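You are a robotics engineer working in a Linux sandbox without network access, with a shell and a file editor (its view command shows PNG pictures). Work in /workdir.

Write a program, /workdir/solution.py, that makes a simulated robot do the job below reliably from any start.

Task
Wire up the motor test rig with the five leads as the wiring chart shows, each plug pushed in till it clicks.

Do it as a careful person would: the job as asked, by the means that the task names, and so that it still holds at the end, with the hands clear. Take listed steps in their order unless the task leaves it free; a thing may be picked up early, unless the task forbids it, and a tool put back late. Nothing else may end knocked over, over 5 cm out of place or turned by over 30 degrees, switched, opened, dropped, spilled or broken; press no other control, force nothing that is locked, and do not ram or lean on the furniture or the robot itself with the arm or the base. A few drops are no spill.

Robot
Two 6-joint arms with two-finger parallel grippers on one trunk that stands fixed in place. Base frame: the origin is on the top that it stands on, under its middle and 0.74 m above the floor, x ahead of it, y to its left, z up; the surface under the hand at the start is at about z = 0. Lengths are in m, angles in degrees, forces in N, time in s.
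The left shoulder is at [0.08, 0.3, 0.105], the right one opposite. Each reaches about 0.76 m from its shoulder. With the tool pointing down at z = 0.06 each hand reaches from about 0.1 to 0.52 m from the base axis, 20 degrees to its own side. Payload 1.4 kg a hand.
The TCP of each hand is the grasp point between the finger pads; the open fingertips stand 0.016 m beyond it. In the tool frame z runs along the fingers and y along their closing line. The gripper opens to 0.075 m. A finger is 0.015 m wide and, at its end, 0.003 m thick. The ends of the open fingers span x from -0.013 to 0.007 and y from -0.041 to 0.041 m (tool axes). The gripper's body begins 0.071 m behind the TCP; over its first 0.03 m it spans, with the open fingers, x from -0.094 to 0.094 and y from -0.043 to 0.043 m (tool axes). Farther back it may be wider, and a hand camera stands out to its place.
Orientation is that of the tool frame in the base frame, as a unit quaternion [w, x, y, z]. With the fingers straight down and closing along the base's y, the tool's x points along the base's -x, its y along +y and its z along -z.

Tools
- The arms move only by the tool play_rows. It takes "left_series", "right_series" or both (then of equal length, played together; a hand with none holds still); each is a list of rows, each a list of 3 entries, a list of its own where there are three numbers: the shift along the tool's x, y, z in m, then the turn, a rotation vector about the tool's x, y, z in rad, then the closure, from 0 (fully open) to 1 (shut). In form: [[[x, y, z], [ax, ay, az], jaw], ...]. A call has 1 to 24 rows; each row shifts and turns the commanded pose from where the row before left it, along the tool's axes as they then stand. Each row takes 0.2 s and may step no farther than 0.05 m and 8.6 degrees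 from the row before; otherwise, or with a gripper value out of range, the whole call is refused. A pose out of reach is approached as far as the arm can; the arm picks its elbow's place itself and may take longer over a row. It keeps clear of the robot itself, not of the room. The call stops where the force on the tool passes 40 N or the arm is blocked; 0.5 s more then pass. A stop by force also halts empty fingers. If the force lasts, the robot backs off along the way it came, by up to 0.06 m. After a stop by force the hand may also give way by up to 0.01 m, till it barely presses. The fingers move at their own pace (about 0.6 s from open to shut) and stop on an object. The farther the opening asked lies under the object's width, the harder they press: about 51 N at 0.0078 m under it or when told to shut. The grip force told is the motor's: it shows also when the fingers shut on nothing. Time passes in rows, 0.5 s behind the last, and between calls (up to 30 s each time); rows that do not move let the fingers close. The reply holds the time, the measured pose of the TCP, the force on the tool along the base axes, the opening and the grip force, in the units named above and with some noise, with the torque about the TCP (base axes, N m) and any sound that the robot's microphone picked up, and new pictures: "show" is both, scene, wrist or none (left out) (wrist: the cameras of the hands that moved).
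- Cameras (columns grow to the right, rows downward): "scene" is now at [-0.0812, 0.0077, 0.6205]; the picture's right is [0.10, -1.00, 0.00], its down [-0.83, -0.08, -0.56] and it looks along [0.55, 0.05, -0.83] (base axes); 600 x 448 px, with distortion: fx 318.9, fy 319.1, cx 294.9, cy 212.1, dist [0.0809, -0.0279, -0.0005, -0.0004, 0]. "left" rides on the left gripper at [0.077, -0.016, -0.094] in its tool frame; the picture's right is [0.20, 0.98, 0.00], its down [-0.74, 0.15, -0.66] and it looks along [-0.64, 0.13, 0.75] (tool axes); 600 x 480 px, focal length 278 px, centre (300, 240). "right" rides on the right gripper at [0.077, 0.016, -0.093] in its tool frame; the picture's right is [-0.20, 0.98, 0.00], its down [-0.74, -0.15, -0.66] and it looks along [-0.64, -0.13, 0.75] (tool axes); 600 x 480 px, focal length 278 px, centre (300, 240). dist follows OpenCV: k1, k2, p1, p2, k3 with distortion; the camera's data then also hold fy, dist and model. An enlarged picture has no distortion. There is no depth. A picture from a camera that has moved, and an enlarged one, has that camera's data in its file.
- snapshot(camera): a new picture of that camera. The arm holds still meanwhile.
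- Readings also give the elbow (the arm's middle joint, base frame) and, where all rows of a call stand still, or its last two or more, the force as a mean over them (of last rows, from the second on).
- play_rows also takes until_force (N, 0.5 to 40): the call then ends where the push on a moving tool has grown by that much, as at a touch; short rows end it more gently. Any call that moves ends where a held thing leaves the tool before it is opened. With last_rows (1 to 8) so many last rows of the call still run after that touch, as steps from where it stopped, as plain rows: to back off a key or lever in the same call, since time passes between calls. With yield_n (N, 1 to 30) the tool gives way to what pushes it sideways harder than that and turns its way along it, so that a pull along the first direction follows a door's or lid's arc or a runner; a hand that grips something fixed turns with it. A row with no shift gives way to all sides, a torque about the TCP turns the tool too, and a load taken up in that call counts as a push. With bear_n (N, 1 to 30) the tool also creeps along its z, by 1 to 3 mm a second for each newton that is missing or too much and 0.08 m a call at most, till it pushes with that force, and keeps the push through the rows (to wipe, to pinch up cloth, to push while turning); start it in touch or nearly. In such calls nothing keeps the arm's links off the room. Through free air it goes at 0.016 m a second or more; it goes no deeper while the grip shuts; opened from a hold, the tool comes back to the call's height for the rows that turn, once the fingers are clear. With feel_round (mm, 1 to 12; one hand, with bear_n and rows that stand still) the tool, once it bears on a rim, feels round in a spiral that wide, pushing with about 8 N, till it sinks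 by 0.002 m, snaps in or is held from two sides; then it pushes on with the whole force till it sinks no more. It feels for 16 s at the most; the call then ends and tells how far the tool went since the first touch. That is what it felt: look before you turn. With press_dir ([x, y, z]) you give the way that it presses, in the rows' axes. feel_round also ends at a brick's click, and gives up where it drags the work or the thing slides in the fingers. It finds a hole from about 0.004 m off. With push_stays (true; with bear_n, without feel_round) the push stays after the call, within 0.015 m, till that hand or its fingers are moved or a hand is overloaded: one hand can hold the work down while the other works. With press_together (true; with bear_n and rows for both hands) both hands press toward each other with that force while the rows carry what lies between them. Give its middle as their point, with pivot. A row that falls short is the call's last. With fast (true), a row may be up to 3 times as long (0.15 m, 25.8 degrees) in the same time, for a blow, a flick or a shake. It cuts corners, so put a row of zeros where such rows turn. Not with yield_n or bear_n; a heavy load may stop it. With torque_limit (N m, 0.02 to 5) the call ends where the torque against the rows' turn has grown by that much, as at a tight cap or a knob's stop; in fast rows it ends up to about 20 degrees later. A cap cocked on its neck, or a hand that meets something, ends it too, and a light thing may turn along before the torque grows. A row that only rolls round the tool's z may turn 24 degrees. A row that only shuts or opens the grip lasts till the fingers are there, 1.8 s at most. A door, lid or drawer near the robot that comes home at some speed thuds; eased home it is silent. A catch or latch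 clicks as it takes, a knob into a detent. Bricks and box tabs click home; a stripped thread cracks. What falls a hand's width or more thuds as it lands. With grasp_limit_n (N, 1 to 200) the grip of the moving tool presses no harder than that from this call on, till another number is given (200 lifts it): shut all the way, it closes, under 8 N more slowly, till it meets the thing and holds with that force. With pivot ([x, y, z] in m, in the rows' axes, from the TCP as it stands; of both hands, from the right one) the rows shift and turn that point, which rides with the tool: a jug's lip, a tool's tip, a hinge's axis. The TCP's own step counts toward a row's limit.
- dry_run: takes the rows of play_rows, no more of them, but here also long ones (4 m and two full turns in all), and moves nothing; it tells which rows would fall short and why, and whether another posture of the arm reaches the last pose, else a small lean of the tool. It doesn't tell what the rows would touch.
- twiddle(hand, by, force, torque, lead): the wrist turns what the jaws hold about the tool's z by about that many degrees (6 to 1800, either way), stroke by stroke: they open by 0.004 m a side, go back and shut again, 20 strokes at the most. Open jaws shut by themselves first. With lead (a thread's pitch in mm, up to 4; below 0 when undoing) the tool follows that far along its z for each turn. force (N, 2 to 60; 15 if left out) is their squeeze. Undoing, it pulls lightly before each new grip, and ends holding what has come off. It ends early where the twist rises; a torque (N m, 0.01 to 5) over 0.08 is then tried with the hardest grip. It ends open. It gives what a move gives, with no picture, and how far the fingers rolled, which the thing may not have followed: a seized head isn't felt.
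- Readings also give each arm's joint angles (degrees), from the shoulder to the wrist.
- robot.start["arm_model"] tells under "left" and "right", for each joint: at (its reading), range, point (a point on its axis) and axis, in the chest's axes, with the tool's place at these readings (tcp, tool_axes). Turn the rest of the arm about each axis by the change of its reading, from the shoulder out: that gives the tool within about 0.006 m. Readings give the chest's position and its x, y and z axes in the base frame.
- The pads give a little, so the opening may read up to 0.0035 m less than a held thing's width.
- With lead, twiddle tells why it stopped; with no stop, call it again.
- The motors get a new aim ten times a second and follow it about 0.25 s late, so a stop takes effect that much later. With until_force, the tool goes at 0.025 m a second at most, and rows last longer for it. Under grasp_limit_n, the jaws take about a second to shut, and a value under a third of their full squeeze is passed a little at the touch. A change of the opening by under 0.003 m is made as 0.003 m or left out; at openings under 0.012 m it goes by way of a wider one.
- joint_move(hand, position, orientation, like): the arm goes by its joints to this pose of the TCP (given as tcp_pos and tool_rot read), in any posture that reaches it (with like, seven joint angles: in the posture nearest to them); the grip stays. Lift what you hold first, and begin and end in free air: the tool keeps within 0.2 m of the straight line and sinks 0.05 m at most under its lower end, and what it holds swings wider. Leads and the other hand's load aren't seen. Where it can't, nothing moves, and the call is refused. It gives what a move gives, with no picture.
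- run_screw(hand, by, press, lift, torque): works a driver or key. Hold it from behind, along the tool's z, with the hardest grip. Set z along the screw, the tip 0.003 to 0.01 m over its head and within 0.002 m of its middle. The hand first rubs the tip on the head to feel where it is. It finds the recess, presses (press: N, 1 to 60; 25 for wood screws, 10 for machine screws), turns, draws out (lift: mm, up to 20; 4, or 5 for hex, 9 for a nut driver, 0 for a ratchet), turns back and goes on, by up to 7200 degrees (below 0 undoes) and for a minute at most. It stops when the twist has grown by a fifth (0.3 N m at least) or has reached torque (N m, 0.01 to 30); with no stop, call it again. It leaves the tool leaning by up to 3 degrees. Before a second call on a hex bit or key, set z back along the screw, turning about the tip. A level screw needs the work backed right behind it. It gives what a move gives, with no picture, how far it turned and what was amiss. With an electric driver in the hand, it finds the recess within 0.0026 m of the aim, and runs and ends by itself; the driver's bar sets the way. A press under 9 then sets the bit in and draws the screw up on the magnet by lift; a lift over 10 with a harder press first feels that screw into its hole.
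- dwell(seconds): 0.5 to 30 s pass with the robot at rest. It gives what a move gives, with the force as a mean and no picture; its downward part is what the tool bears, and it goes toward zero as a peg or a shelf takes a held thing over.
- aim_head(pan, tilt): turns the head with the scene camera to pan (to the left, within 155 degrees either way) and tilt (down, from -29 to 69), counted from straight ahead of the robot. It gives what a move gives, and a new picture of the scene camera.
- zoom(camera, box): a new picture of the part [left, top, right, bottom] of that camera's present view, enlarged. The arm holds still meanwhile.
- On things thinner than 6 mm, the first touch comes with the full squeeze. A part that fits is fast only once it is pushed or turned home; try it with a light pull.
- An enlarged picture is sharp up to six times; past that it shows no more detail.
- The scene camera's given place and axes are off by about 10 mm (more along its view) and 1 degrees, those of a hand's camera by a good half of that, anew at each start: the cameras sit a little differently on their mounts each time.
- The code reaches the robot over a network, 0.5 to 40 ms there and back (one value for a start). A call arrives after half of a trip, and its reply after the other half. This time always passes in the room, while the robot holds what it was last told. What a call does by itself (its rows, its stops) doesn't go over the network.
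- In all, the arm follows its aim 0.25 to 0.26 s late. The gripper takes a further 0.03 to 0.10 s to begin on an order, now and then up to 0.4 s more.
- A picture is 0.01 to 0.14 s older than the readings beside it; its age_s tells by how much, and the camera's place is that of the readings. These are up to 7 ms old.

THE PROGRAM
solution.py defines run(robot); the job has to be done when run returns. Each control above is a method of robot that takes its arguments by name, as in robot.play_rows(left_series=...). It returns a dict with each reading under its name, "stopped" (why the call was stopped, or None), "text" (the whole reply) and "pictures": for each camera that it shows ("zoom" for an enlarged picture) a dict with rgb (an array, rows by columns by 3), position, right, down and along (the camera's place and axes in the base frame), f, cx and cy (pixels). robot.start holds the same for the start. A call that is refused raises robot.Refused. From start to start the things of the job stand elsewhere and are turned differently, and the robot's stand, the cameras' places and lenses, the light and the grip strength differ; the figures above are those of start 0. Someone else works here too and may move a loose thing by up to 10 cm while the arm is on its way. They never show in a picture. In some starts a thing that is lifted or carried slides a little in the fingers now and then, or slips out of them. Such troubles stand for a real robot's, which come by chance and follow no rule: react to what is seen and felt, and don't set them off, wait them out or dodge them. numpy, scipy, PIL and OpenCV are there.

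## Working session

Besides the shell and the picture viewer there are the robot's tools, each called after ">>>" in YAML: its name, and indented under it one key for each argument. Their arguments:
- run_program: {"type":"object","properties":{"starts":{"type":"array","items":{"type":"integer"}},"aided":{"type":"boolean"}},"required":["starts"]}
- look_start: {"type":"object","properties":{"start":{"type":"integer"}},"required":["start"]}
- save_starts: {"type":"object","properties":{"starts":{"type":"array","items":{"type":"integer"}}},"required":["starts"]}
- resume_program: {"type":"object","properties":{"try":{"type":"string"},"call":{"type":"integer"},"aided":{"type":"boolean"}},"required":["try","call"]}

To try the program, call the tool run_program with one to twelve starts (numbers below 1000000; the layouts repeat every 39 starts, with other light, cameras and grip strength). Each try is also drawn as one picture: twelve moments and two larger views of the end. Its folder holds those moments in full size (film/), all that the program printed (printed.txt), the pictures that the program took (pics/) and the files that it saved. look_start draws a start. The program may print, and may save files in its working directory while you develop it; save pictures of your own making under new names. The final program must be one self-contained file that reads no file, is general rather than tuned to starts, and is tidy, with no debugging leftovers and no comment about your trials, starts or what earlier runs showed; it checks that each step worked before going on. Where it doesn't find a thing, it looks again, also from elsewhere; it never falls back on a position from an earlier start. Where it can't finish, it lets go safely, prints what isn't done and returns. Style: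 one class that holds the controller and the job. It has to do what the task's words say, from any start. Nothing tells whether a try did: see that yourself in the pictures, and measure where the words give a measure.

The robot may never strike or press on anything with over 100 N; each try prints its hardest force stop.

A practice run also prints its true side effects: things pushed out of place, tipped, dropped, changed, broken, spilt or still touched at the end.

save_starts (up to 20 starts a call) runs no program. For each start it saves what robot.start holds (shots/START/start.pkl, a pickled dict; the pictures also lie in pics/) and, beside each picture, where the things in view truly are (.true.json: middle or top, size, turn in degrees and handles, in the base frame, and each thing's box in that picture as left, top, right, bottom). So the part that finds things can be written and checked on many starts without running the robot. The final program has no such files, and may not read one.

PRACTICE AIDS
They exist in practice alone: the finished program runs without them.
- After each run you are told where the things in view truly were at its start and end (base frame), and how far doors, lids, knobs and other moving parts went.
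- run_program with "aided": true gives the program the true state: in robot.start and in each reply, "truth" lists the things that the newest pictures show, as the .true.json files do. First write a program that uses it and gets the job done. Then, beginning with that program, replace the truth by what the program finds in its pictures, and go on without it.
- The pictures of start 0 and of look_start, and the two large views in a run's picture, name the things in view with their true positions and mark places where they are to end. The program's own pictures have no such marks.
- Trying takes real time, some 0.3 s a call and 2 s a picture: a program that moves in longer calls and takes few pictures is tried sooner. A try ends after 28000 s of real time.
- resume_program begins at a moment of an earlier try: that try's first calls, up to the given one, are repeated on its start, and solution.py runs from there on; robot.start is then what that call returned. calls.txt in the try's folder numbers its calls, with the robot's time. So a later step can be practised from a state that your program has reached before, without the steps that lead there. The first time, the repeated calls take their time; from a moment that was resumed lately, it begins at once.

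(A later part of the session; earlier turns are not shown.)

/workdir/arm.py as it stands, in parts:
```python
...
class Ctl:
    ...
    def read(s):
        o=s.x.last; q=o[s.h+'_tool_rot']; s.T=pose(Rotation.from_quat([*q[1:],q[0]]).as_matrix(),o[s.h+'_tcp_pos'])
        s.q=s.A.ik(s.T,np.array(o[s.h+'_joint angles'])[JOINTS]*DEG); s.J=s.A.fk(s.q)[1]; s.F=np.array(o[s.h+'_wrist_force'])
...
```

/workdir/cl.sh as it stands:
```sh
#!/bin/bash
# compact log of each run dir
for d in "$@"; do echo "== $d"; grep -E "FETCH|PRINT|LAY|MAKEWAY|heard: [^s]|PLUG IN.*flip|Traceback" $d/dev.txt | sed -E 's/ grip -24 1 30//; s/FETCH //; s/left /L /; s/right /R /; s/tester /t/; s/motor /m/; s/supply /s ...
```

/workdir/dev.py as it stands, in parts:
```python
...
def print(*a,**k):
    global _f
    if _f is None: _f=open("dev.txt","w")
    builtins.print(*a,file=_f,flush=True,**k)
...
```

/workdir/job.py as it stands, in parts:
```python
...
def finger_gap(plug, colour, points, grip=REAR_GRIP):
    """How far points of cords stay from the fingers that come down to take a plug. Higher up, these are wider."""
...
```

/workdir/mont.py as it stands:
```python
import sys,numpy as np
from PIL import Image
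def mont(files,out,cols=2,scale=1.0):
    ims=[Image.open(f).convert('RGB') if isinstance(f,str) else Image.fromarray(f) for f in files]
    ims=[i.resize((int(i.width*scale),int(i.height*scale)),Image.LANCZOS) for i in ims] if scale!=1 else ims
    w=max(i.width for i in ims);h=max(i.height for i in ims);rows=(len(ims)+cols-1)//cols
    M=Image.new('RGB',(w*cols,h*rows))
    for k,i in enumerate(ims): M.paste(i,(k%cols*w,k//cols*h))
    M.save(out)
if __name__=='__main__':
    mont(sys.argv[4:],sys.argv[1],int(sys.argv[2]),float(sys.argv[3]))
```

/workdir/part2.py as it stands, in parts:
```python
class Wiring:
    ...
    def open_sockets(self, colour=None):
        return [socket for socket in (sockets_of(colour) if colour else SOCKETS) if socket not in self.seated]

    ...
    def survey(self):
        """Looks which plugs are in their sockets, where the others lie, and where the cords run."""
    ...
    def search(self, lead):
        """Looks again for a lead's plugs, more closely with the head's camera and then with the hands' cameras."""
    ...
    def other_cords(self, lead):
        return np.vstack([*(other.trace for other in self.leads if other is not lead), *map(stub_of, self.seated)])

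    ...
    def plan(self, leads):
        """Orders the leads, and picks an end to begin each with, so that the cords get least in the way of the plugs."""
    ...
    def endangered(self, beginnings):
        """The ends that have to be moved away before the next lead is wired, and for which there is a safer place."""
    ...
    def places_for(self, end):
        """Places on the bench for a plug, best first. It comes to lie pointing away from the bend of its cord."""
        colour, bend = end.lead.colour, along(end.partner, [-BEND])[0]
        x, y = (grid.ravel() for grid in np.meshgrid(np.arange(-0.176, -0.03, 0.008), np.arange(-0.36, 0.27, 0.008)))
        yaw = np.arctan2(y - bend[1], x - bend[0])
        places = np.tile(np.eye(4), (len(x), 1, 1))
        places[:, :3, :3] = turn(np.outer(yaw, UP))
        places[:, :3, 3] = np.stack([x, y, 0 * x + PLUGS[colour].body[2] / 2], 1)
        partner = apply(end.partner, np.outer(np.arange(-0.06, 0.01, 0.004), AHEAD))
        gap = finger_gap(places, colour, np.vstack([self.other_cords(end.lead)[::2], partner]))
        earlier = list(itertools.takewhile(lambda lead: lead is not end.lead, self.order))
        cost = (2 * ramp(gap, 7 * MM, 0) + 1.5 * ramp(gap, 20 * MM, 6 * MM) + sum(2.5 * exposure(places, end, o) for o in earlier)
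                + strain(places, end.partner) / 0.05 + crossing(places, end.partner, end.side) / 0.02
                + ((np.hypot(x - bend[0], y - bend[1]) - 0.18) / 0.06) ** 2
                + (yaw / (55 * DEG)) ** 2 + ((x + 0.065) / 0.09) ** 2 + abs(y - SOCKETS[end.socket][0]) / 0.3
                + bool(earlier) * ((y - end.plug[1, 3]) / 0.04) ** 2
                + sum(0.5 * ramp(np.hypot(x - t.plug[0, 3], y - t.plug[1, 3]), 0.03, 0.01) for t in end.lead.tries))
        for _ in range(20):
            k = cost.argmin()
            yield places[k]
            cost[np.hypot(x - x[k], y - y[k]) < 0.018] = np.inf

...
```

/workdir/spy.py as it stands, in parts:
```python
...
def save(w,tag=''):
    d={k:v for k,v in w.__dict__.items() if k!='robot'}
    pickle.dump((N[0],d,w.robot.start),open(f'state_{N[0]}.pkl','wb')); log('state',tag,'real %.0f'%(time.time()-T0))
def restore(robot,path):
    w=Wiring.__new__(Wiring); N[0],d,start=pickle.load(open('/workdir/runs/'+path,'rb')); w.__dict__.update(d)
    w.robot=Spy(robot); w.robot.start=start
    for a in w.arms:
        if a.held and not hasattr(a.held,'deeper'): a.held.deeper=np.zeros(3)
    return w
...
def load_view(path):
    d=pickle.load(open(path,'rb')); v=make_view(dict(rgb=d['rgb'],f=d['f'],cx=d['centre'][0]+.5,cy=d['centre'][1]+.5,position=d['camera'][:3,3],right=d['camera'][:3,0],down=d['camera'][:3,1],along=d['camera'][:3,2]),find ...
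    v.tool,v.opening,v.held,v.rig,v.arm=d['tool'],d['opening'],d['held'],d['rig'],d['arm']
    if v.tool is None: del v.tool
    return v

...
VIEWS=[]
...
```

```bash
cd /workdir; sed -n 640,896p part1.py
```

```text
    """Refines a plug's pose, and tells what share of its outline is confirmed."""
    pivot, delta = MIDDLE, np.zeros(6)
    sigma = np.array(sigma) * [MM, MM, MM, 1e-4 if PLUGS[colour] is ROUND else DEG, DEG, DEG]
    for search in np.array(searches) * MM:
        marks = plug_marks(view, nudged(start, pivot, delta), colour, search)
        if marks is None or len(marks.points) < 20:
            return Record(pose=start, agree=0.0, marks=None)
        delta = solve_pose([marks], start, pivot, sigma, delta, max(0.8, 0.4 * search * marks.scale))
    fits = (marks.weight > 0) & (abs(marks.miss) < max(1.0, 0.25 * MM * marks.scale))
    return Record(pose=nudged(start, pivot, delta), agree=fits.mean(), marks=marks)


def plug_probes(colour):
    """Points that show a lying plug's own colour, its dark boot, its cord, and the free bench around it."""
    (length, width, _), nose = PLUGS[colour].body, PLUGS[colour].nose
    xs = np.linspace(-length + 2.5 * MM, -1.5 * MM, 6)
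    own = [(x, y * (width / 2 - 1.8 * MM)) for x in xs for y in (-1, 0, 1)]
    boot = [(-length - k * MM, 0) for k in (2.5, 4, 5.5)]
    cord = [(-length - k * MM, 0) for k in (14, 18, 22)]
    around = [(x, y * (width / 2 + 4.5 * MM)) for x in xs for y in (-1, 1)]
    around += [(nose[0] + 7 * MM, y * 4 * MM) for y in (-1, 0, 1)]
    return (np.array(points) + [length / 2, 0] for points in (own, boot, cord, around))


def spot_plugs(view, rig, colour, centre, half):
    """Plugs of one colour that lie before or beside the boxes, within a window: (score, pose), best first."""
    length, _, height = PLUGS[colour].body
    xs, ys = (np.arange(c - half, c + half, MM) for c in centre[:2])
    x, y = np.meshgrid(xs, ys)
    cam = apply(view.to_camera @ rig, np.stack([x, y, 0 * x + height / 2], -1))
    uv = project(view, cam)
    seen = in_picture(view, uv) & (cam[..., 2] > 0.03) & ((x < -2 * MM) | (y < -0.285) | (y > 0.215))
    flat = sample(view.soft, uv)
    own, dark = (cv2.GaussianBlur((likeness(flat, view.white, look) * seen).astype(np.float32), (0, 0), 0.6)
                 for look in (colour, "rubber"))
    near = cv2.dilate(own, np.ones((7, 7)))
    rows, columns = np.nonzero(cv2.blur(own, (9, 9))[::2, ::2] > 0.6)
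    if not len(rows):
        return []
    places = np.stack([columns, rows], 1)[:: len(rows) // 6000 + 1] * 2.0
    yaws = np.arange(36) * 10 * DEG
    scores = np.zeros((len(yaws), len(places)))
    for k, yaw in enumerate(yaws):
        body, boot, cord, around = (places[:, None] + p @ turn(yaw * UP)[:2, :2].T / MM for p in plug_probes(colour))
        scores[k] = (sample(own, body).mean(1) - sample(own, around).mean(1) + 0.25 * (sample(near, cord).mean(1) - 0.6)
                     + (0.5 * sample(dark, boot) - 0.25 * sample(own, boot)).mean(1))
    found = []
    while len(found) < 5 and scores.max() > 0.45:
        k, i = np.unravel_index(scores.argmax(), scores.shape)
        middle = np.array([xs[0], ys[0], height / 2]) + np.append(places[i], 0) * MM
        rot = turn(yaws[k] * UP)
        found.append((scores[k, i], rig @ pose(rot, middle + rot[:, 0] * length / 2)))
        offset = (places - places[i]) * MM @ rot[:2, :2]
        scores[:, (abs(offset[:, 0]) < 0.8 * length) & (abs(offset[:, 1]) < 9 * MM)] = 0
    return found


def upright(plug, colour):
    """A plug's pose with its y level (a round one) or its z upward (a flat one), which looks the same."""
    if PLUGS[colour] is ROUND:
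        across = unit(np.cross(UP, plug[:3, 0]))
        return pose(np.array([plug[:3, 0], across, np.cross(plug[:3, 0], across)]).T, plug[:3, 3])
    return plug if plug[2, 2] > 0 else plug @ pose(turn(np.pi * AHEAD))


def toppled(plug, colour):
    """The pose of a flat plug after a quarter turn on the bench."""
    width, height = section(plug, colour)
    return shift((width - height) / 2 * UP) @ plug @ pose(turn(np.pi / 2 * AHEAD))


def fit_spot(view, spot, colour, sigma, searches):
    """Fits a plug that was spotted on the bench; a flat one may also stand on its edge."""
    fit = fit_plug(view, spot, colour, sigma, searches)
    if PLUGS[colour] is not ROUND and fit.agree < 0.9:
        other = fit_plug(view, toppled(spot, colour), colour, sigma, searches)
        fit = other if other.agree > fit.agree + 0.08 else fit
    return fit


def centred(view, plug, colour, reach):
    """A plug's pose, shifted across the line of sight to where the view shows its body and boot best."""
    depth = apply(view.to_camera @ plug, MIDDLE)[2]
    size = np.array(view.rgb.shape[1::-1]) // 4
    masks = {look: np.zeros(size[::-1], np.float32) for look in (colour, "rubber")}
    for vertices, look in plug_parts(colour):
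        if look in masks:
            cv2.fillConvexPoly(masks[look], np.round(hull_of(view, plug, vertices).uv / 4).astype(np.int32), 1.0)
    masks[colour] *= 1 - masks["rubber"]
    masks[colour] -= 0.6 * cv2.dilate(masks[colour], np.ones((7, 7))) * (1 - masks[colour])
    small, pad = cv2.resize(view.soft, size.tolist(), interpolation=cv2.INTER_AREA), int(reach * view.f / depth / 4) + 1
    score = sum(cv2.matchTemplate(np.pad(likeness(small, view.white, look).astype(np.float32), pad), mask, cv2.TM_CCORR)
                for look, mask in masks.items())
    offset = np.array(np.unravel_index(score.argmax(), score.shape))[::-1] - pad
    return shift(view.camera[:3, :2] @ offset * 4 * depth / view.f) @ plug


def best_fit(view, start, colour, sigma, reach=0.0):
    """Fits a plug from a few guesses round the expected pose, till one is well confirmed."""
    best = None
    for offset in np.array([(0, 0, 0), (3, 0, 1), (-3, 0, -1), (0, 0, 2), (0, 0, -2), (0, 2, 0), (0, -2, 0)]) * MM:
        for guess in [start, centred(view, start, colour, reach)] if reach else [start]:
            fit = fit_plug(view, guess @ shift(offset), colour, sigma, (2.5, 2, 1.5, 1, 0.7, 0.5))
            best = fit if best is None or fit.agree > best.agree else best
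        if best.agree > 0.9:
            break
    return best


def loose_plugs(view, rig, colour, centre, half, least):
    """The plugs of one colour that lie within a window, if rated well enough: (rating, pose in the rig's frame)."""
    found = []
    for score, spot in spot_plugs(view, rig, colour, centre, half):
        about = spot @ pose(turn(np.pi * UP), -PLUGS[colour].body[0] * AHEAD)
        fit = fit_spot(view, spot, colour, (3, 3, 2, 3, 3, 10), (3, 2, 1.5, 1))
        if 0.55 < fit.agree < 0.8:
            other = fit_spot(view, about, colour, (3, 3, 2, 3, 3, 10), (3, 2, 1.5, 1))
            fit = other if other.agree > fit.agree + 0.1 else fit
        if score + fit.agree > least:
            found.append((score + fit.agree, upright(inverse(rig) @ fit.pose, colour)))
    return found


def distinct(found, count):
    """The best few of some rated plugs, each taken once, from left to right."""
    plugs = []
    for _, plug in sorted(found, key=lambda f: -f[0]):
        if all(np.linalg.norm(apply(plug, MIDDLE) - apply(other, MIDDLE)) > 0.011 for other in plugs):
            plugs.append(plug)
    return sorted(plugs[:count], key=lambda plug: -apply(plug, -0.04 * AHEAD)[1])


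def hanging_height(x):
    """How high a cord is that hangs from a socket and slopes down to the bench."""
    return CORD_Z + (SOCKET_Z - CORD_Z) * ramp(x, -0.16, -0.04)


def trace_lead(views, rig, colour, hanging):
    """The points before the boxes where a lead shows."""
    x, y = np.meshgrid(np.arange(-0.33, -0.03 if hanging else -0.006, MM), np.arange(-0.45, 0.42, MM))
    points = np.stack([x, y, hanging_height(x) if hanging else 0 * x + CORD_Z], -1)
    votes = np.zeros(x.shape)
    for view in views:
        uv = pixels(view, rig, points)
        flat = sample(view.soft, uv)
        own = likeness(flat, view.white, colour)
        if colour in FRINGES:
            own *= 1 - cv2.dilate(likeness(flat, view.white, FRINGES[colour]), np.ones((7, 7)))
        votes += (own - 0.6) * in_picture(view, uv)
    mask = cv2.morphologyEx((votes > 0).astype(np.uint8), cv2.MORPH_OPEN, np.ones((3, 3)))
    _, regions, stats, _ = cv2.connectedComponentsWithStats(mask)
    return points[::2, ::2][((mask > 0) & (stats[regions, cv2.CC_STAT_AREA] > 70))[::2, ::2]]


def find_clutter(views, rig):
    """Boxes round the broad red things beside the rig, such as the scrap tray."""
    x, y = np.meshgrid(np.arange(-0.3, 0.2, 2 * MM), np.arange(-0.65, 0.55, 2 * MM))
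    mask = np.zeros(x.shape, np.uint8)
    for view in views:
        uv = pixels(view, rig, np.stack([x, y, 0 * x + TRAY_HEIGHT], -1))
        mask |= (likeness(sample(view.soft, uv), view.white, "red") > 0.4) & in_picture(view, uv) & (abs(y + 0.03) > 0.26)
    count, regions = cv2.connectedComponents(cv2.morphologyEx(mask, cv2.MORPH_OPEN, np.ones((14, 14))))
    return [[(x[at].min(), y[at].min(), 0), (x[at].max(), y[at].max(), TRAY_HEIGHT)]
            for at in (regions == k for k in range(1, count))]


def shows_plug(view, plug, colour):
    """Whether a view has a plug's colour where that plug would be."""
    uv = pixels(view, plug, np.outer(np.arange(-21, -2, 2) * MM, AHEAD))
    return likeness(sample(view.soft, uv[None]), view.white, colour).mean() > 0.35


def find_fingertips(views):
    """Pixels of the two fingers' ends, from views that share the hand's camera but not the background."""
    view, tips = views[0], []
    mask = np.min([likeness(v.soft, v.white, "finger") for v in views], 0) > 0.5
    _, regions = cv2.connectedComponents(cv2.morphologyEx(mask.astype(np.uint8), cv2.MORPH_OPEN, np.ones((3, 3))))
    for side in (-1, 1):
        heel = HEEL + side * (view.opening / 2 + 1.5 * MM) * LEFT
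        tip, root = pixels(view, view.tool, [heel, heel + np.array([-4, side * 3, -35]) * MM])
        way = unit(tip - root)
        near = np.argwhere(regions > 0)[:, ::-1]
        near = near[(abs((near - tip) @ [way[1], -way[0]]) < 0.2 * view.f) & (abs((near - tip) @ way) < 0.18 * view.f)]
        if len(near) < 300:
            return None
        owners = regions[near[:, 1], near[:, 0]]
        near = near[owners == np.bincount(owners).argmax()]
        height = near @ way
        tips.append(near[height > height.max() - 3].mean(0) + way)
    return np.array(tips)


# Keeping cords and plugs out of each other's way, all seen from above in the rig's frame

def along(plug, xs):
    """Points on the axis of a plug, or of each of many."""
    return plug[..., None, :2, 3] + np.array(xs)[:, None] * plug[..., None, :2, 0]


def sockets_of(colour):
    return [socket for socket in SOCKETS if SOCKETS[socket][1] == colour]


def stub_of(socket, length=52 * MM):
    """Points along a seated plug and the straight start of its cord."""
    x = np.arange(-length, 0, 2 * MM)
    return np.stack([x, 0 * x + SOCKETS[socket][0], hanging_height(x)], 1)


def wired_course(colour):
    """Where a lead hangs once both its plugs are in: in a V between far sockets, in a U between near ones."""
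    left, right = (SOCKETS[socket][0] for socket in sockets_of(colour))
    u = np.linspace(-1, 1, 160)
    x = -0.05 - 0.41 * np.sqrt((CORD - 0.05) ** 2 - (left - right) ** 2) * (1 - abs(u) ** (1.5 if left - right > 0.15 else 5))
    loop = np.stack([x, (left + right) / 2 + u * (left - right) / 2, hanging_height(x)], 1)
    return np.vstack([loop, *map(stub_of, sockets_of(colour))])


def finger_gap(plug, colour, points, grip=REAR_GRIP):
    """How far points of cords stay from the fingers that come down to take a plug. Higher up, these are wider."""
    x, y, z = np.vstack([points, (1, 1, 0)]).astype(np.float32).T
    heel, axis = along(plug, [grip.heel]), grip.way * unit(plug[..., None, :2, 0])
    dx, dy = x - heel[..., 0], y - heel[..., 1]
    ahead, aside = dx * axis[..., 0] + dy * axis[..., 1], abs(dy * axis[..., 0] - dx * axis[..., 1])
    lengthwise = np.maximum(-ahead - 0.6 * z * np.tan(grip.tilt), ahead - 11 * MM - 0.6 * z * np.tan(45 * DEG - grip.tilt))
    return np.maximum(lengthwise - 2 * MM, aside - (PLUGS[colour].body[1] + LEEWAY) / 2 - 3 * MM - 0.1 * z).min(-1)


def crowding(plug, colour, points, grip=REAR_GRIP):
    """How much (0 to 1) points of cords are in the way of taking a plug."""
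    return ramp(finger_gap(plug, colour, points, grip), 4 * MM, -3 * MM)


def exposure(plug, end, other):
    """How likely (0 to 1) wiring another lead is to cover a plug, or to pin down a cord that has to swing over."""
    course = wired_course(other.colour)
    cord = cKDTree(course[:, :2]).query(along(plug, np.arange(-0.14, -0.03, 0.005)))[0].min(-1)
    return np.maximum(ramp(finger_gap(plug, end.lead.colour, course), 10 * MM, 0),
                      (1.0 if end.swapped else 0.2) * ramp(cord, 14 * MM, 4 * MM))


def settled(plug, socket):
    """Where its stiff cord pushes a lying plug when the lead's other one goes into a socket."""
    bend = apply(seat_of(socket), -BEND * AHEAD)
    x, y = (plug[:3, 3] - bend)[:2]
    rot = turn((np.arctan2(y, x) + 2.2 * np.sign(y) * max(0.175 - np.hypot(x, y), 0)) * UP)
    return pose(rot, bend + min(0.1 + 0.5 * np.hypot(x, y), 0.2) * rot[:, 0])


def strain(plug, other):
    """By how much two plugs of a lead are too far apart to leave each other lying."""
    return np.maximum(np.linalg.norm(along(plug, [-0.09]) - along(other, [-0.09]), axis=-1)[..., 0] - SPAN, 0)


def crossing(plug, other, side):
    """By how much a plug fails to stay on its side (1 for left) of its lead's other one."""
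    return np.maximum(ABREAST - side * (along(plug, [-0.02]) - along(other, [-0.02]))[..., 0, 1], 0)
```

```bash
cd /workdir; cat > t21.py <<'EOF'
import sys,time,resource,tracemalloc
import os; os.makedirs('tmp/w',exist_ok=True); os.chdir('tmp/w'); sys.path.insert(0,'/workdir')
from spy import *
class R:
    start=None
    class Refused(Exception): pass
run,n=sys.argv[1],int(sys.argv[2])
w=restore(R(),f'{run}/state_{n}.pkl')
it=iter([load_view(f'/workdir/runs/{run}/views/{n+k:04d}.pkl') for k in (1,2,3)])
def ov(*a):
    v=next(it); VIEWS.append(v); return v
w.overlook=ov
def rss(): return resource.getrusage(resource.RUSAGE_SELF).ru_maxrss/1e3
print(rss()); t=time.time(); w.survey(); print('survey',time.time()-t,rss(),[len(l.trace) for l in w.leads])
leads=[l for l in w.leads if w.open_sockets(l.colour)]
t=time.time(); b=w.plan(leads); print('plan',time.time()-t,rss())
t=time.time(); e=w.endangered(b); print('end',time.time()-t,rss(),len(e))
EOF
timeout 300 python3 t21.py 042_start49 180;timeout 300 python3 t21.py 042_start53 233; ls -la --time-style=full-iso runs/042_start{49,51,53,52,47}/dev.txt; dmesg 2>/dev/null | tail
```

```text
129.58
survey 1.332406759262085 184.424 [4470, 278, 715, 793, 881]
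plan 0.05948233604431152 184.424
end 0.4456179141998291 461.796 0
129.692
survey 1.3063364028930664 184.528 [4072, 281, 669, 807, 1022]
plan 0.06708908081054688 184.528
end 0.40882444381713867 447.912 0
-rw-r--r-- 1 agent agent 48376 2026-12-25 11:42:42.650857059 +0000 runs/042_start47/dev.txt
-rw-r--r-- 1 agent agent 15422 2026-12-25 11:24:18.862816716 +0000 runs/042_start49/dev.txt
-rw-r--r-- 1 agent agent 24180 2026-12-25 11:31:38.750832794 +0000 runs/042_start51/dev.txt
-rw-r--r-- 1 agent agent 40501 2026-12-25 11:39:12.862849391 +0000 runs/042_start52/dev.txt
-rw-r--r-- 1 agent agent 19554 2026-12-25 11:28:00.102824802 +0000 runs/042_start53/dev.txt
```

```bash
cd /workdir; python3 mont.py m.png 2 0.8 runs/042_start49/dbg/0183_top.jpg runs/042_start49/dbg/0183_trace.jpg runs/042_start53/dbg/0236_top.jpg runs/042_start53/dbg/0236_trace.jpg; cat runs/042_start49/printed.txt | head; grep -h INSPECT runs/042_start*/dev.txt | cut -c1-200
```

```text
 447 INSPECT mA 0.87 0.5 mB 0.86 0.4 mC 0.87 0.3 mS 0.82 0.6 sO 0.77 -2.0 tA 0.84 0.2 tB 0.80 1.6 tC 0.69 -0.8 tP 0.72 0.5 tS 0.86 -1.1
 419 INSPECT mA 0.88 -1.6 mB 0.87 0.2 mC 0.88 -2.0 mS 0.83 0.0 sO 0.79 -1.8 tA 0.85 -0.8 tB 0.85 0.6 tC 0.70 1.5 tP 0.81 -0.7 tS 0.86 0.3
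 610 INSPECT mA 0.87 0.6 mB 0.87 0.4 mC 0.88 0.1 mS 0.85 -1.0 sO 0.78 -0.5 tA 0.84 0.3 tB 0.81 0.7 tC 0.72 0.8 tP 0.78 -1.7 tS 0.86 -1.0
 396 INSPECT mA 0.88 0.2 mB 0.87 0.4 mC 0.87 1.8 mS 0.84 0.5 sO 0.80 -0.2 tA 0.86 2.5 tB 0.86 -1.5 tC 0.76 -0.9 tP 0.86 -1.3 tS 0.84 0.4
 634 INSPECT mA 0.86 0.4 mB 0.86 -0.2 mC 0.84 1.6 mS 0.83 -1.0 sO 0.78 -0.5 tA 0.86 2.0 tB 0.83 -0.3 tC 0.79 0.6 tP 0.74 -0.8 tS 0.86 -0.9
 471 INSPECT mA 0.87 0.4 mB 0.88 1.8 mC 0.87 0.0 mS 0.84 1.6 sO 0.80 -0.5 tA 0.87 0.2 tB 0.87 0.5 tC 0.72 -0.7 tP 0.79 -1.5 tS 0.85 0.7
 445 INSPECT mA 0.86 0.4 mB 0.87 0.2 mC 0.88 -0.2 mS 0.83 -1.2 sO 0.81 0.4 tA 0.86 2.3 tB 0.85 -0.7 tC 0.81 -0.8 tP 0.78 -1.6 tS 0.87 0.4
 674 INSPECT mA 0.86 0.2 mB 0.86 0.1 mC 0.87 -1.3 sO 0.79 -0.4 tA 0.86 0.6 tB 0.87 1.4 tC 0.76 0.8 tP 0.80 -1.3 tS 0.56 0.2
 475 INSPECT mA 0.87 0.4 mB 0.86 0.2 mC 0.86 0.5 mS 0.86 -1.2 sO 0.77 -1.1 tA 0.86 0.1 tB 0.80 -0.5 tC 0.71 0.6 tP 0.75 -1.1 tS 0.84 -1.1
```

View /workdir/m.png

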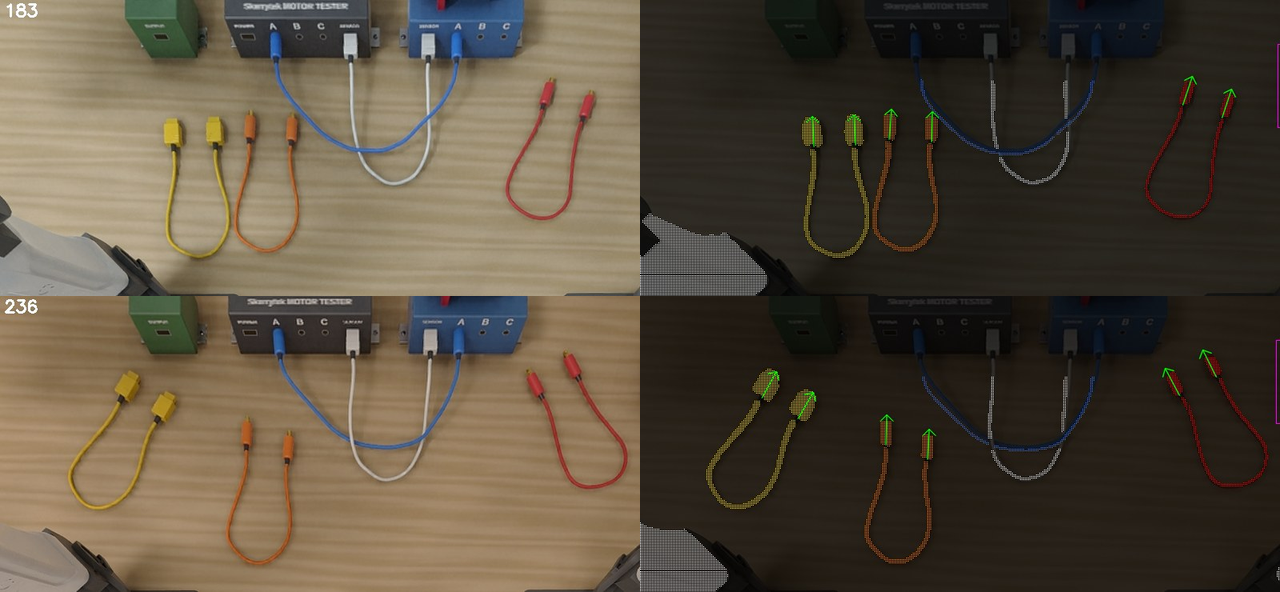

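```bash
cd /workdir; python3 - <<'EOF'
import re
p=open('part1.py').read()
p=p.replace('''    mask = cv2.morphologyEx((votes > 0).astype(np.uint8), cv2.MORPH_OPEN, np.ones((3, 3)))
    _, regions, stats, _ = cv2.connectedComponentsWithStats(mask)
    return points''','''    mask = cv2.morphologyEx((votes > 0).astype(np.uint8), cv2.MORPH_OPEN, np.ones((3, 3)))
    broad = cv2.dilate(cv2.erode(mask, np.ones((29, 29))), np.ones((61, 61)))
    _, regions, stats, _ = cv2.connectedComponentsWithStats(mask := mask * (broad == 0))
    return points''')
p=p.replace('''    broad = cv2.dilate(cv2.erode(mask, np.ones((29, 29))), np.ones((61, 61)))
    _, regions, stats, _ = cv2.connectedComponentsWithStats(mask := mask * (broad == 0))
''','''    mask[cv2.dilate(cv2.erode(mask, np.ones((29, 29))), np.ones((61, 61))) > 0] = 0
    _, regions, stats, _ = cv2.connectedComponentsWithStats(mask)
''')
p=p.replace('"""The points before the boxes where a lead shows."""','"""The points before the boxes where a lead shows. Broad things of its colour, such as an arm, are left out."""')
open('part1.py','w').write(p)
p=open('part2.py').read()
p=p.replace('''        gap = finger_gap(places, colour, np.vstack([self.other_cords(end.lead)[::2], partner]))
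''','''        cords = np.vstack([self.other_cords(end.lead)[::2], partner])
        gap = np.concatenate([finger_gap(some, colour, cords) for some in np.array_split(places, 30)])
''')
open('part2.py','w').write(p)
EOF
cat part1.py part2.py > job.py; timeout 300 python3 t21.py 042_start49 180;timeout 300 python3 t21.py 042_start53 233; H=70 ./cl.sh runs/042_start47; python3 mont.py m.png 4 0.5 runs/042_start47/dbg/*_top.jpg
```

```text
129.52
survey 1.5514671802520752 183.856 [718, 278, 715, 465, 881]
plan 0.06870484352111816 183.856
end 0.1489410400390625 183.856 0
129.476
survey 1.5199272632598877 185.488 [476, 281, 669, 483, 1022]
plan 0.0675053596496582 185.488
end 0.13724422454833984 185.488 0
== runs/042_start47
WAY| 30 R w(-104,-105,-29) mS|>(-56,-104,-37)|WAY| 49 L w(-84,-61,-38) tS|>(-120,-56,-12)| 69 L o(-65,8,1) tC| 102 R o(-50,66,23) mC|flip|WAY| 144 R w(-128,-72,162) grip -56 -1 30 mS| 153 !fingers did not close on the white plug| 160 R b(-106,-223,-26) mA| 191 L b(-33,-150,1) tA| 203 !L arm was stopped: stopped in row 7 (left hand): the held | 212 L b(-65,-5,76) grip -13 1 0 tA|>(-112,-144,23)| 235 L w(-97,-81,-14) tS| 275 R b(-65,-133,65) tA| 323 R r(-103,-288,28) grip -24 1 15 mB|>(-80,-280,39)| 348 R r(-76,-285,28) mB| 379 R r(-65,-341,-39) tB|flip| 410 L y(-59,160,-11) sO| 449 L y(-67,106,-20) tP| 501 !a white plug is not in sight| 524 !a white plug is not in sight| 547 !a white plug is not in sight| 570 !a white plug is not in sight| 593 !a white plug is not in sight| 616 !a white plug is not in sight| 639 !a white plug is not in sight| 662 !a white plug is not in sight| 665 !not plugged in: mS|
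```

View /workdir/m.png

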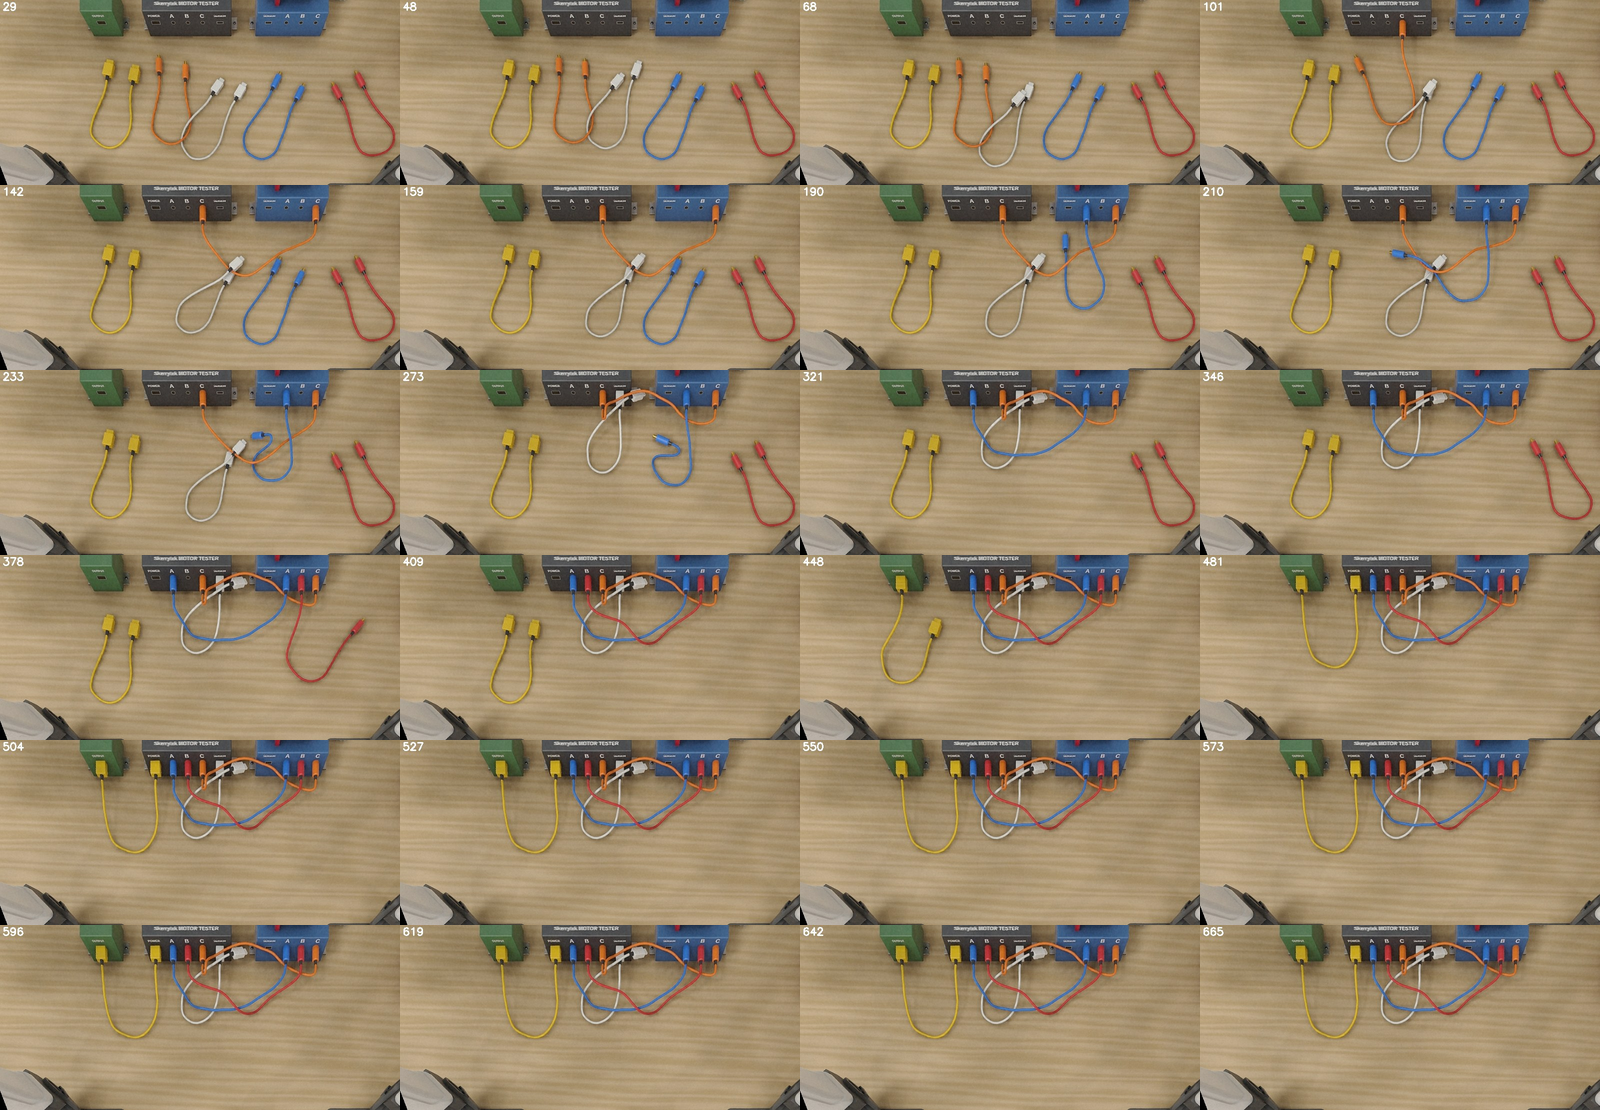

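```bash
cd /workdir; python3 - <<'EOF'
from PIL import Image
ims=[Image.open(f'runs/042_start47/dbg/{n:04d}_top.jpg').crop((260,0,660,370)).resize((520,481),Image.LANCZOS) for n in (29,48,68,101,142,190)]
m=Image.new('RGB',(520*3,481*2))
for i,im in enumerate(ims): m.paste(im,(i%3*520,i//3*481))
m.save('m.png')
EOF
grep -E "SURVEY|plan " runs/042_start47/dev.txt | head -14 | cut -c1-260; ./cl.sh runs/042_start{39,40,41,42,44,45,46,52}
```

```text
  29 SURVEY seated 0 w(-94,-60,-33°)0.0(-104,-105,-29°)0.0 b(-83,-177,-26°)0.0(-105,-223,-26°)0.0 o(-50,62,1°)0.0(-62,9,-0°)0.0 r(-103,-287,28°)0.0(-80,-333,28°)0.0 y(-59,160,-11°)0.0(-69,109,-11°)0.0
  29   plan bwory
  48 SURVEY seated 0 w(-84,-61,-38°)0.0(-60,-96,-19°)0.0 b(-83,-177,-26°)0.0(-106,-223,-26°)0.0 o(-50,62,1°)0.0(-57,11,3°)0.0 r(-104,-287,28°)0.0(-80,-333,28°)0.0 y(-59,160,-12°)0.0(-69,109,-11°)0.0
  48   plan bwory
  68 SURVEY seated 0 w(-119,-64,-40°)0.0(-103,-80,-21°)0.0 b(-83,-177,-26°)0.0(-106,-223,-26°)0.0 o(-55,62,4°)0.0(-65,8,1°)0.0 r(-104,-287,28°)0.0(-80,-333,28°)0.0 y(-59,160,-11°)0.0(-70,109,-12°)0.0
  68   plan obwry
 101 SURVEY seated 1 w(-97,-86,-37°)0.2 b(-83,-177,-26°)0.0(-105,-223,-26°)0.0 o(-50,66,23°)0.0 r(-103,-287,28°)0.0(-80,-333,28°)0.0 y(-59,160,-11°)0.0(-70,109,-11°)0.0
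 101   plan obwry
 142 SURVEY seated 2 w(-80,-100,-46°)1.0(-128,-72,162°)1.0 b(-83,-177,-27°)1.0(-106,-223,-26°)0.0 r(-104,-287,28°)0.0(-80,-334,28°)0.0 y(-59,160,-11°)0.0(-69,109,-12°)0.0
 142   plan bwry
 159 SURVEY seated 2 w(-98,-80,-15°)0.9(-75,-102,-37°)1.0 b(-83,-177,-26°)1.0(-106,-223,-26°)0.0 r(-104,-287,28°)0.0(-80,-333,28°)0.0 y(-59,160,-11°)0.0(-69,109,-12°)0.0
 159   plan bwry
 190 SURVEY seated 3 w(-97,-80,-14°)1.0(-75,-103,-38°)1.0 b(-33,-150,1°)0.0 r(-103,-287,28°)0.0(-80,-333,28°)0.0 y(-59,160,-11°)0.0(-70,109,-11°)0.0
 190   plan bwry
== runs/042_start39
WAY| 30 L o(-55,22,3) tC|>(-80,24,-7)| 48 R b(-51,-189,22) mA| 87 L b(-47,-121,18) tA| 120 R w(-39,-80,-7) mS| 187 L w(-34,-31,28) tS| 220 R r(-45,-256,10) mB| 253 R r(-35,-311,-20) tB|flip| 284 L o(-75,22,-8) tC| 323 R o(-48,74,26) mC|flip| 368 L y(-96,155,-26) tP| 407 L y(-71,205,47) sO|
== runs/042_start40
 30 R b(-74,-205,-22) mA| 61 R b(-38,-141,1) tA| 92 R w(-27,-111,13) mS| 131 R w(-38,-60,17) tS| 170 L o(-72,33,16) tC| 209 R o(-84,90,45) mC|flip| 260 R r(-3,-300,26) mB| 301 R r(2,-346,-24) tB|flip| 332 L y(-61,149,3) tP| 371 L y(-63,203,44) sO|
== runs/042_start41
WAY| 30 L w(-89,-17,-11) tS|>(-120,-16,2)|WAY| 50 L w(-101,-68,-12) mS|>(-136,-104,-28)|WAY| 68 R w(-117,-93,-23) mS|>(-136,-104,-28)| 87 R b(-56,-177,-29) mA| 118 L b(-27,-132,-26) tA| 151 L w(-112,-9,-2) tS| 210 L w(-119,-162,-57) mS| 249 R r(75,-358,-33) grip -24 1 15 mB|>(-32,-360,-74)| 268 R r(-34,-362,-72) mB|flip| 299 R r(-39,-290,-75) grip -24 1 15 tB|>(-56,-256,-15)| 319 L r(-45,-281,-68) tB|flip| 350 L o(-62,47,-30) tC| 381 R o(-37,96,31) mC|flip| 415 L y(-102,157,-28) grip -24 1 15 tP|>(-80,128,-43)| 446 L y(-79,202,-25) sO| 505 !L camera does not show sO|>(-72,176,-17)| 522 L y(-66,173,-10) sO| 570 L y(-41,102,-11) tP|
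== runs/042_start42
WAY| 30 R w(-52,-18,7) tS|>(-120,-8,33)| 51 R b(-119,-206,-12) mA| 82 R b(-65,-112,29) tA| 113 R w(-48,-69,14) mS| 144 R w(-117,8,65) tS| 183 R o(-83,24,-30) tC| 216 R o(-52,76,29) mC|flip| 247 R r(-29,-301,18) mB| 286 R r(-20,-352,-29) tB|flip| 325 L y(-63,163,-5) tP| 356 L y(-58,215,45) sO|
== runs/042_start44
WAY| 30 R w(-71,-100,-7) mS|>(-128,-80,-22)|WAY| 49 L w(-76,-50,-14) tS|>(-112,-8,9)|WAY| 72 R w(-106,-87,-9) mS|>(-136,-88,-17)|WAY| 91 L o(-73,24,3) tC|>(-120,32,-9)| 109 R b(-90,-167,16) mA| 123 !blue plug sits too far back in the fingers|>(-120,-176,23)| 136 R b(-116,-179,22) mA| 167 R b(-65,-255,-11) tA|flip| 284 !blue plug does not go into tA|>(-32,-232,-14)| 296 L b(-25,-237,-27) tA|flip| 329 R w(-133,-85,-11) mS| 360 R w(-113,-4,61) tS| 399 L o(-119,30,-3) tC| 438 R o(-85,82,43) mC|flip| 501 R r(-45,-278,-26) mB| 532 R r(-54,-323,-30) tB|flip| 563 L y(-43,159,30) tP| 594 L y(-70,205,45) sO|
== runs/042_start45
WAY| 30 L o(-40,20,-8) tC|>(-72,24,-23)| 48 R b(-72,-212,-7) mA| 79 R b(-36,-141,5) tA| 110 R w(-42,-88,-3) mS| 151 R w(-38,-34,26) tS| 182 R o(-68,23,-23) tC| 223 R o(-38,75,23) mC|flip| 262 R r(-2,-320,-27) mB| 301 R r(-30,-364,-34) tB|flip| 332 L y(-37,163,-37) sO| 373 L y(-65,120,-11) tP|
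== runs/042_start46
WAY| 30 L o(-29,47,5) tC|>(-72,48,-9)| 50 R b(-85,-200,-6) mA| 64 !blue plug sits too far back in the fingers|>(-112,-192,-21)| 76 R b(-109,-194,-18) mA| 107 L b(-45,-120,17) grip -50 1 30 tA|>(-48,-144,14)| 128 R b(-42,-142,14) tA| 159 R w(-64,-105,-10) mS| 192 L w(-53,-50,26) tS| 223 L o(-73,48,-9) tC| 254 R o(-46,100,34) mC|flip| 303 R r(-89,-291,-5) mB| 342 R r(-93,-349,-52) tB|flip| 373 L y(-52,148,-12) tP| 404 L y(-43,198,37) sO|
== runs/042_start52
WAY| 30 R b(-118,-120,-3) tA|>(-160,-120,13)| 51 R w(-102,-79,-24) mS| 90 L w(-77,-26,41) tS| 131 L o(-50,16,15) tC| 162 L o(-71,73,37) mC|flip| 195 R b(-127,-170,10) mA| 226 L y(-49,162,-21) sO| 258 L y(-64,110,-15) tP| 297 R r(-113,-250,5) mB| 328 L b(-135,-82,125) grip -13 -1 30 tA|>(-88,32,60)| 356 R b(-101,-13,87) tA| 435 R r(-95,-323,-50) tB|flip|
```

View /workdir/m.png

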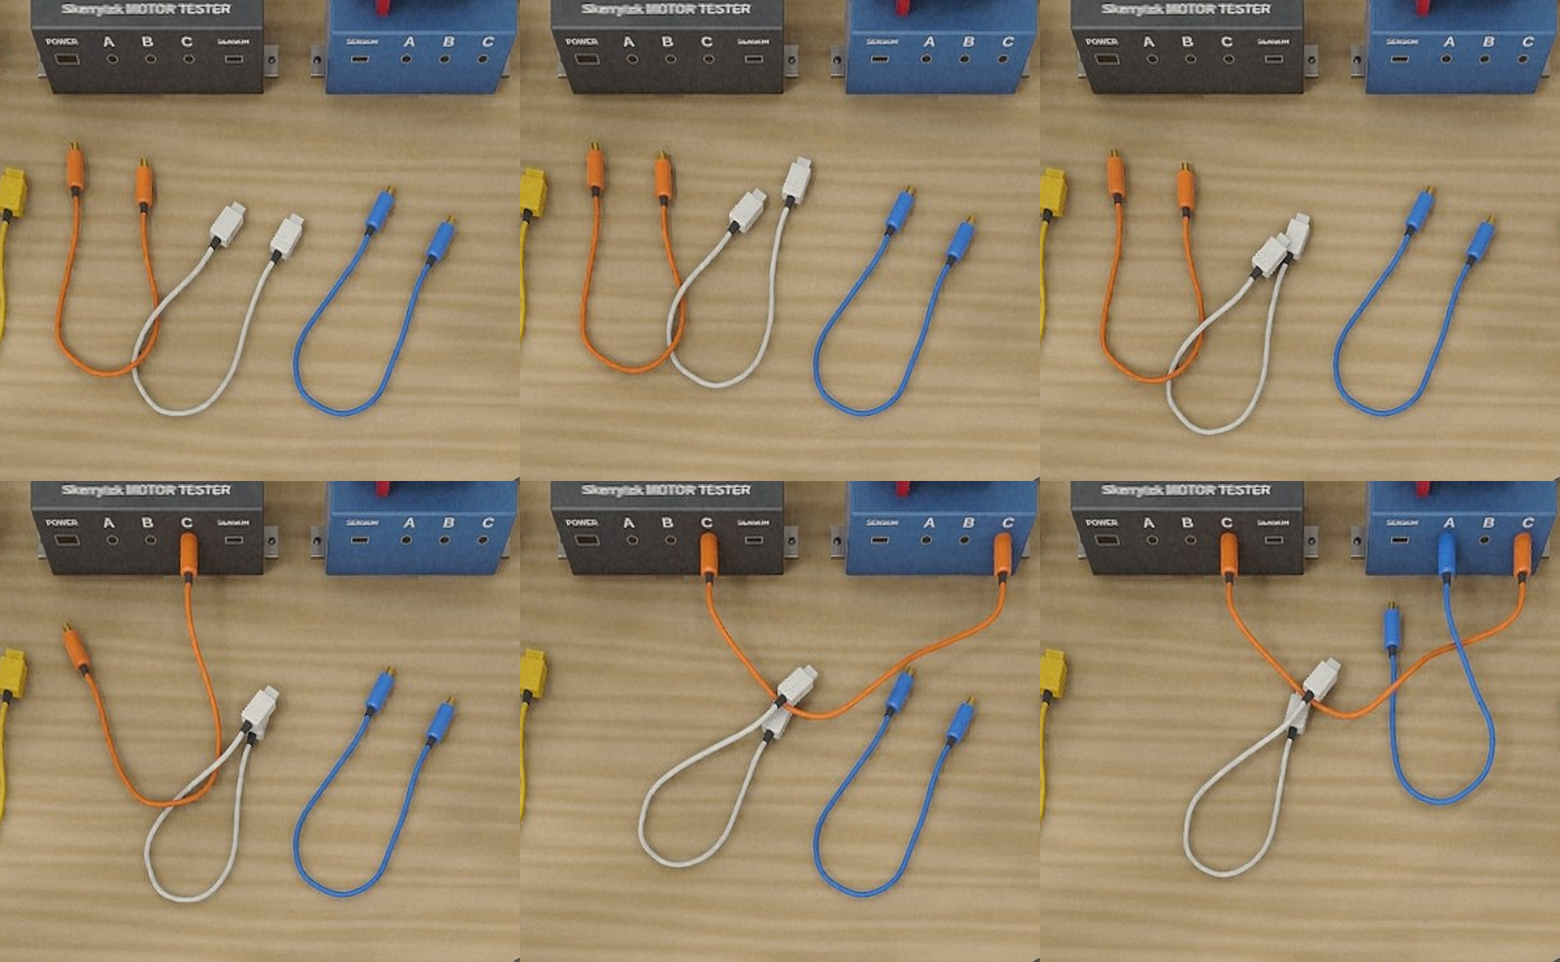

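```bash
cd /workdir; cat > t22.py <<'EOF'
import sys,re,glob
for d in sys.argv[1:]:
    L=open(d+'/dev.txt').read().split('\n'); sv=None; cur=None
    for l in L:
        if 'SURVEY' in l:
            if cur:
                m=re.search(r' %s(\(\S+)'%cur['c'],l); print(d[-7:],cur['c'],re.sub(r'\)\d\.\d',')',cur['before']),'take',cur['f'],'->',cur.get('lay'),'=>',m and re.sub(r'\)\d\.\d',')',m.group(1))); cur=None
            sv=l
        if 'MAKEWAY' in l: cur={}
        if cur is not None and 'FETCH' in l:
            cur['c']=l.split()[3][0]; cur['f']=l.split()[4]; cur['before']=re.search(r' %s(\(\S+)'%cur['c'],sv).group(1)
        if cur and 'LAY' in l: cur['lay']=l.split()[-1]
EOF
python3 t22.py runs/041_start* runs/042_start* | sed 's/°//g' | cut -c1-170; cat t19.py
```

```text
start39 o (-43,72,7)(-55,22,3) take (-55,22,3) -> (-80,24,-7) => (-49,69,-7)(-75,22,-8)
start41 w (-89,-17,-11)(-101,-68,-12) take (-89,-17,-11) -> (-120,-16,2) => (-114,-9,-2)(-101,-68,-12)
start41 w (-114,-9,-2)(-101,-68,-12) take (-101,-68,-12) -> (-136,-104,-28) => (-112,-9,-2)(-117,-93,-23)
start41 w (-112,-9,-2)(-117,-93,-23) take (-117,-93,-23) -> (-136,-104,-28) => (-112,-9,-3)(-133,-105,-24)
start42 w (-52,-18,7)(-45,-70,8) take (-52,-18,7) -> (-120,-8,33) => (-119,3,34)(-48,-69,14)
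start44 w (-64,-49,-8)(-71,-100,-7) take (-71,-100,-7) -> (-128,-80,-22) => (-76,-50,-14)(-117,-79,-10)
start44 w (-76,-50,-14)(-117,-79,-10) take (-76,-50,-14) -> (-112,-8,9) => (-113,-11,5)(-106,-87,-9)
start44 w (-113,-11,5)(-106,-87,-9) take (-106,-87,-9) -> (-136,-88,-17) => (-113,-11,3)(-133,-85,-11)
start44 o (-81,75,4)(-73,24,3) take (-73,24,3) -> (-120,32,-9) => (-89,71,2)(-119,30,-3)
start45 o (-34,72,-7)(-40,20,-8) take (-40,20,-8) -> (-72,24,-23) => (-37,71,-18)(-68,23,-23)
start46 o (-34,99,6)(-29,47,5) take (-29,47,5) -> (-72,48,-9) => (-43,96,-8)(-73,48,-9)
start47 w (-94,-60,-33)(-104,-105,-29) take (-104,-105,-29) -> (-56,-104,-37) => (-84,-61,-38)(-60,-96,-19)
start47 w (-84,-61,-38)(-60,-96,-19) take (-84,-61,-38) -> (-120,-56,-12) => (-119,-64,-40)(-103,-80,-21)
start47 w (-80,-100,-46)(-128,-72,162) take (-128,-72,162) -> None => (-98,-80,-15)(-75,-102,-37)
start49 w (-63,-26,21)(-45,-75,22) take (-63,-26,21) -> (-40,-24,33) => (-45,-29,22)(-45,-75,24)
start51 w (-76,-64,16)(-72,-115,18) take (-72,-115,18) -> (-120,-112,4) => (-108,-79,16)(-115,-109,22)
start51 w (-108,-79,16)(-115,-109,22) take (-108,-79,16) -> (-72,-72,26) => (-81,-78,11)(-107,-113,27)
start51 o (-100,54,37)(-69,12,37) take (-69,12,37) -> (-112,-8,23) => (-103,50,24)(-104,-10,23)
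start51 o (-103,50,24)(-104,-10,23) take (-104,-10,23) -> (-128,-24,4) => (-107,47,11)(-120,-24,3)
start51 w (-83,-79,10)(-92,-118,21) take (-92,-118,21) -> (-144,-104,5) => (-117,-68,34)(-126,-95,39)
start52 b (-118,-120,-3)(-122,-172,-3) take (-118,-120,-3) -> (-160,-120,13) => (-158,-119,14)(-127,-170,10)
start53 b (-145,-138,-1)(-134,-172,2) take (-145,-138,-1) -> (-160,-128,16) => (-156,-131,14)(-137,-171,14)
start53 w (-107,-26,8)(-100,-78,5) take (-107,-26,8) -> (-128,-32,20) => (-129,-39,15)(-101,-77,14)
start53 o (-88,73,11)(-78,22,12) take (-78,22,12) -> (-112,24,-3) => (-91,71,-1)(-108,19,-4)
from job import *
import pickle,time
L=pickle.load(open('tmp/layouts.pkl','rb'))
class R:
    def dry_run(s,**k): return dict(text='')
short=lambda p:'(%.0f,%.0f,%.0f°)'%(p[0,3]*1e3,p[1,3]*1e3,heading(p)/DEG)
for s,(rig,found,tr) in L.items():
    r=R(); r.start=pickle.load(open(f'shots/{s}/start.pkl','rb')); r.Refused=KeyError
    w=Wiring(r); w.rig=w.floor=shift((0.392,rig[1,3],0))
    for l in w.leads: l.plugs=found[l.colour]; l.trace=tr[l.colour]
    out=[]; t=time.time()
    for k in range(14):
        leads=[l for l in w.leads if w.open_sockets(l.colour) and len(l.plugs)==2]
        if not leads: break
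        ends=w.endangered(w.plan(leads))
        if ends:
            l=ends[0].lead; l.shifts+=1; e,arm,g=w.choose_move([e for e in ends if e.lead is l],True); p=next(w.places_for(e))
            out.append(f'[{l.colour[0]}{short(e.plug)}>{short(p)}]'); l.plugs=[p if q is e.plug else q for q in l.plugs]
            l.trace=np.vstack([apply(q,np.outer(np.arange(-.17,0.01,.003),AHEAD)) for q in l.plugs])
        else:
            l=w.order[0]; e,arm,g=w.choose_move(w.ends_of(l),False)
            c2=crowding(e.taken[1],l.colour,np.vstack([w.other_cords(l),stub_of(e.socket,.11)]))
            out.append(l.colour[0]+'RL'[int(e.side>0)]+('x' if e.swapped else '')+('' if g is REAR_GRIP else '*')+('!' if crowding(e.plug,l.colour,w.other_cords(l),g)>.4 else '')+('?' if c2>.4 else '')+(' U%.1f'%w.upset(e) if w.upset(e)>2 else ''))
            w.seated|=set(sockets_of(l.colour)); l.plugs=[]; l.trace=wired_course(l.colour)
    print(s,*out)
print(time.time()-t)
```

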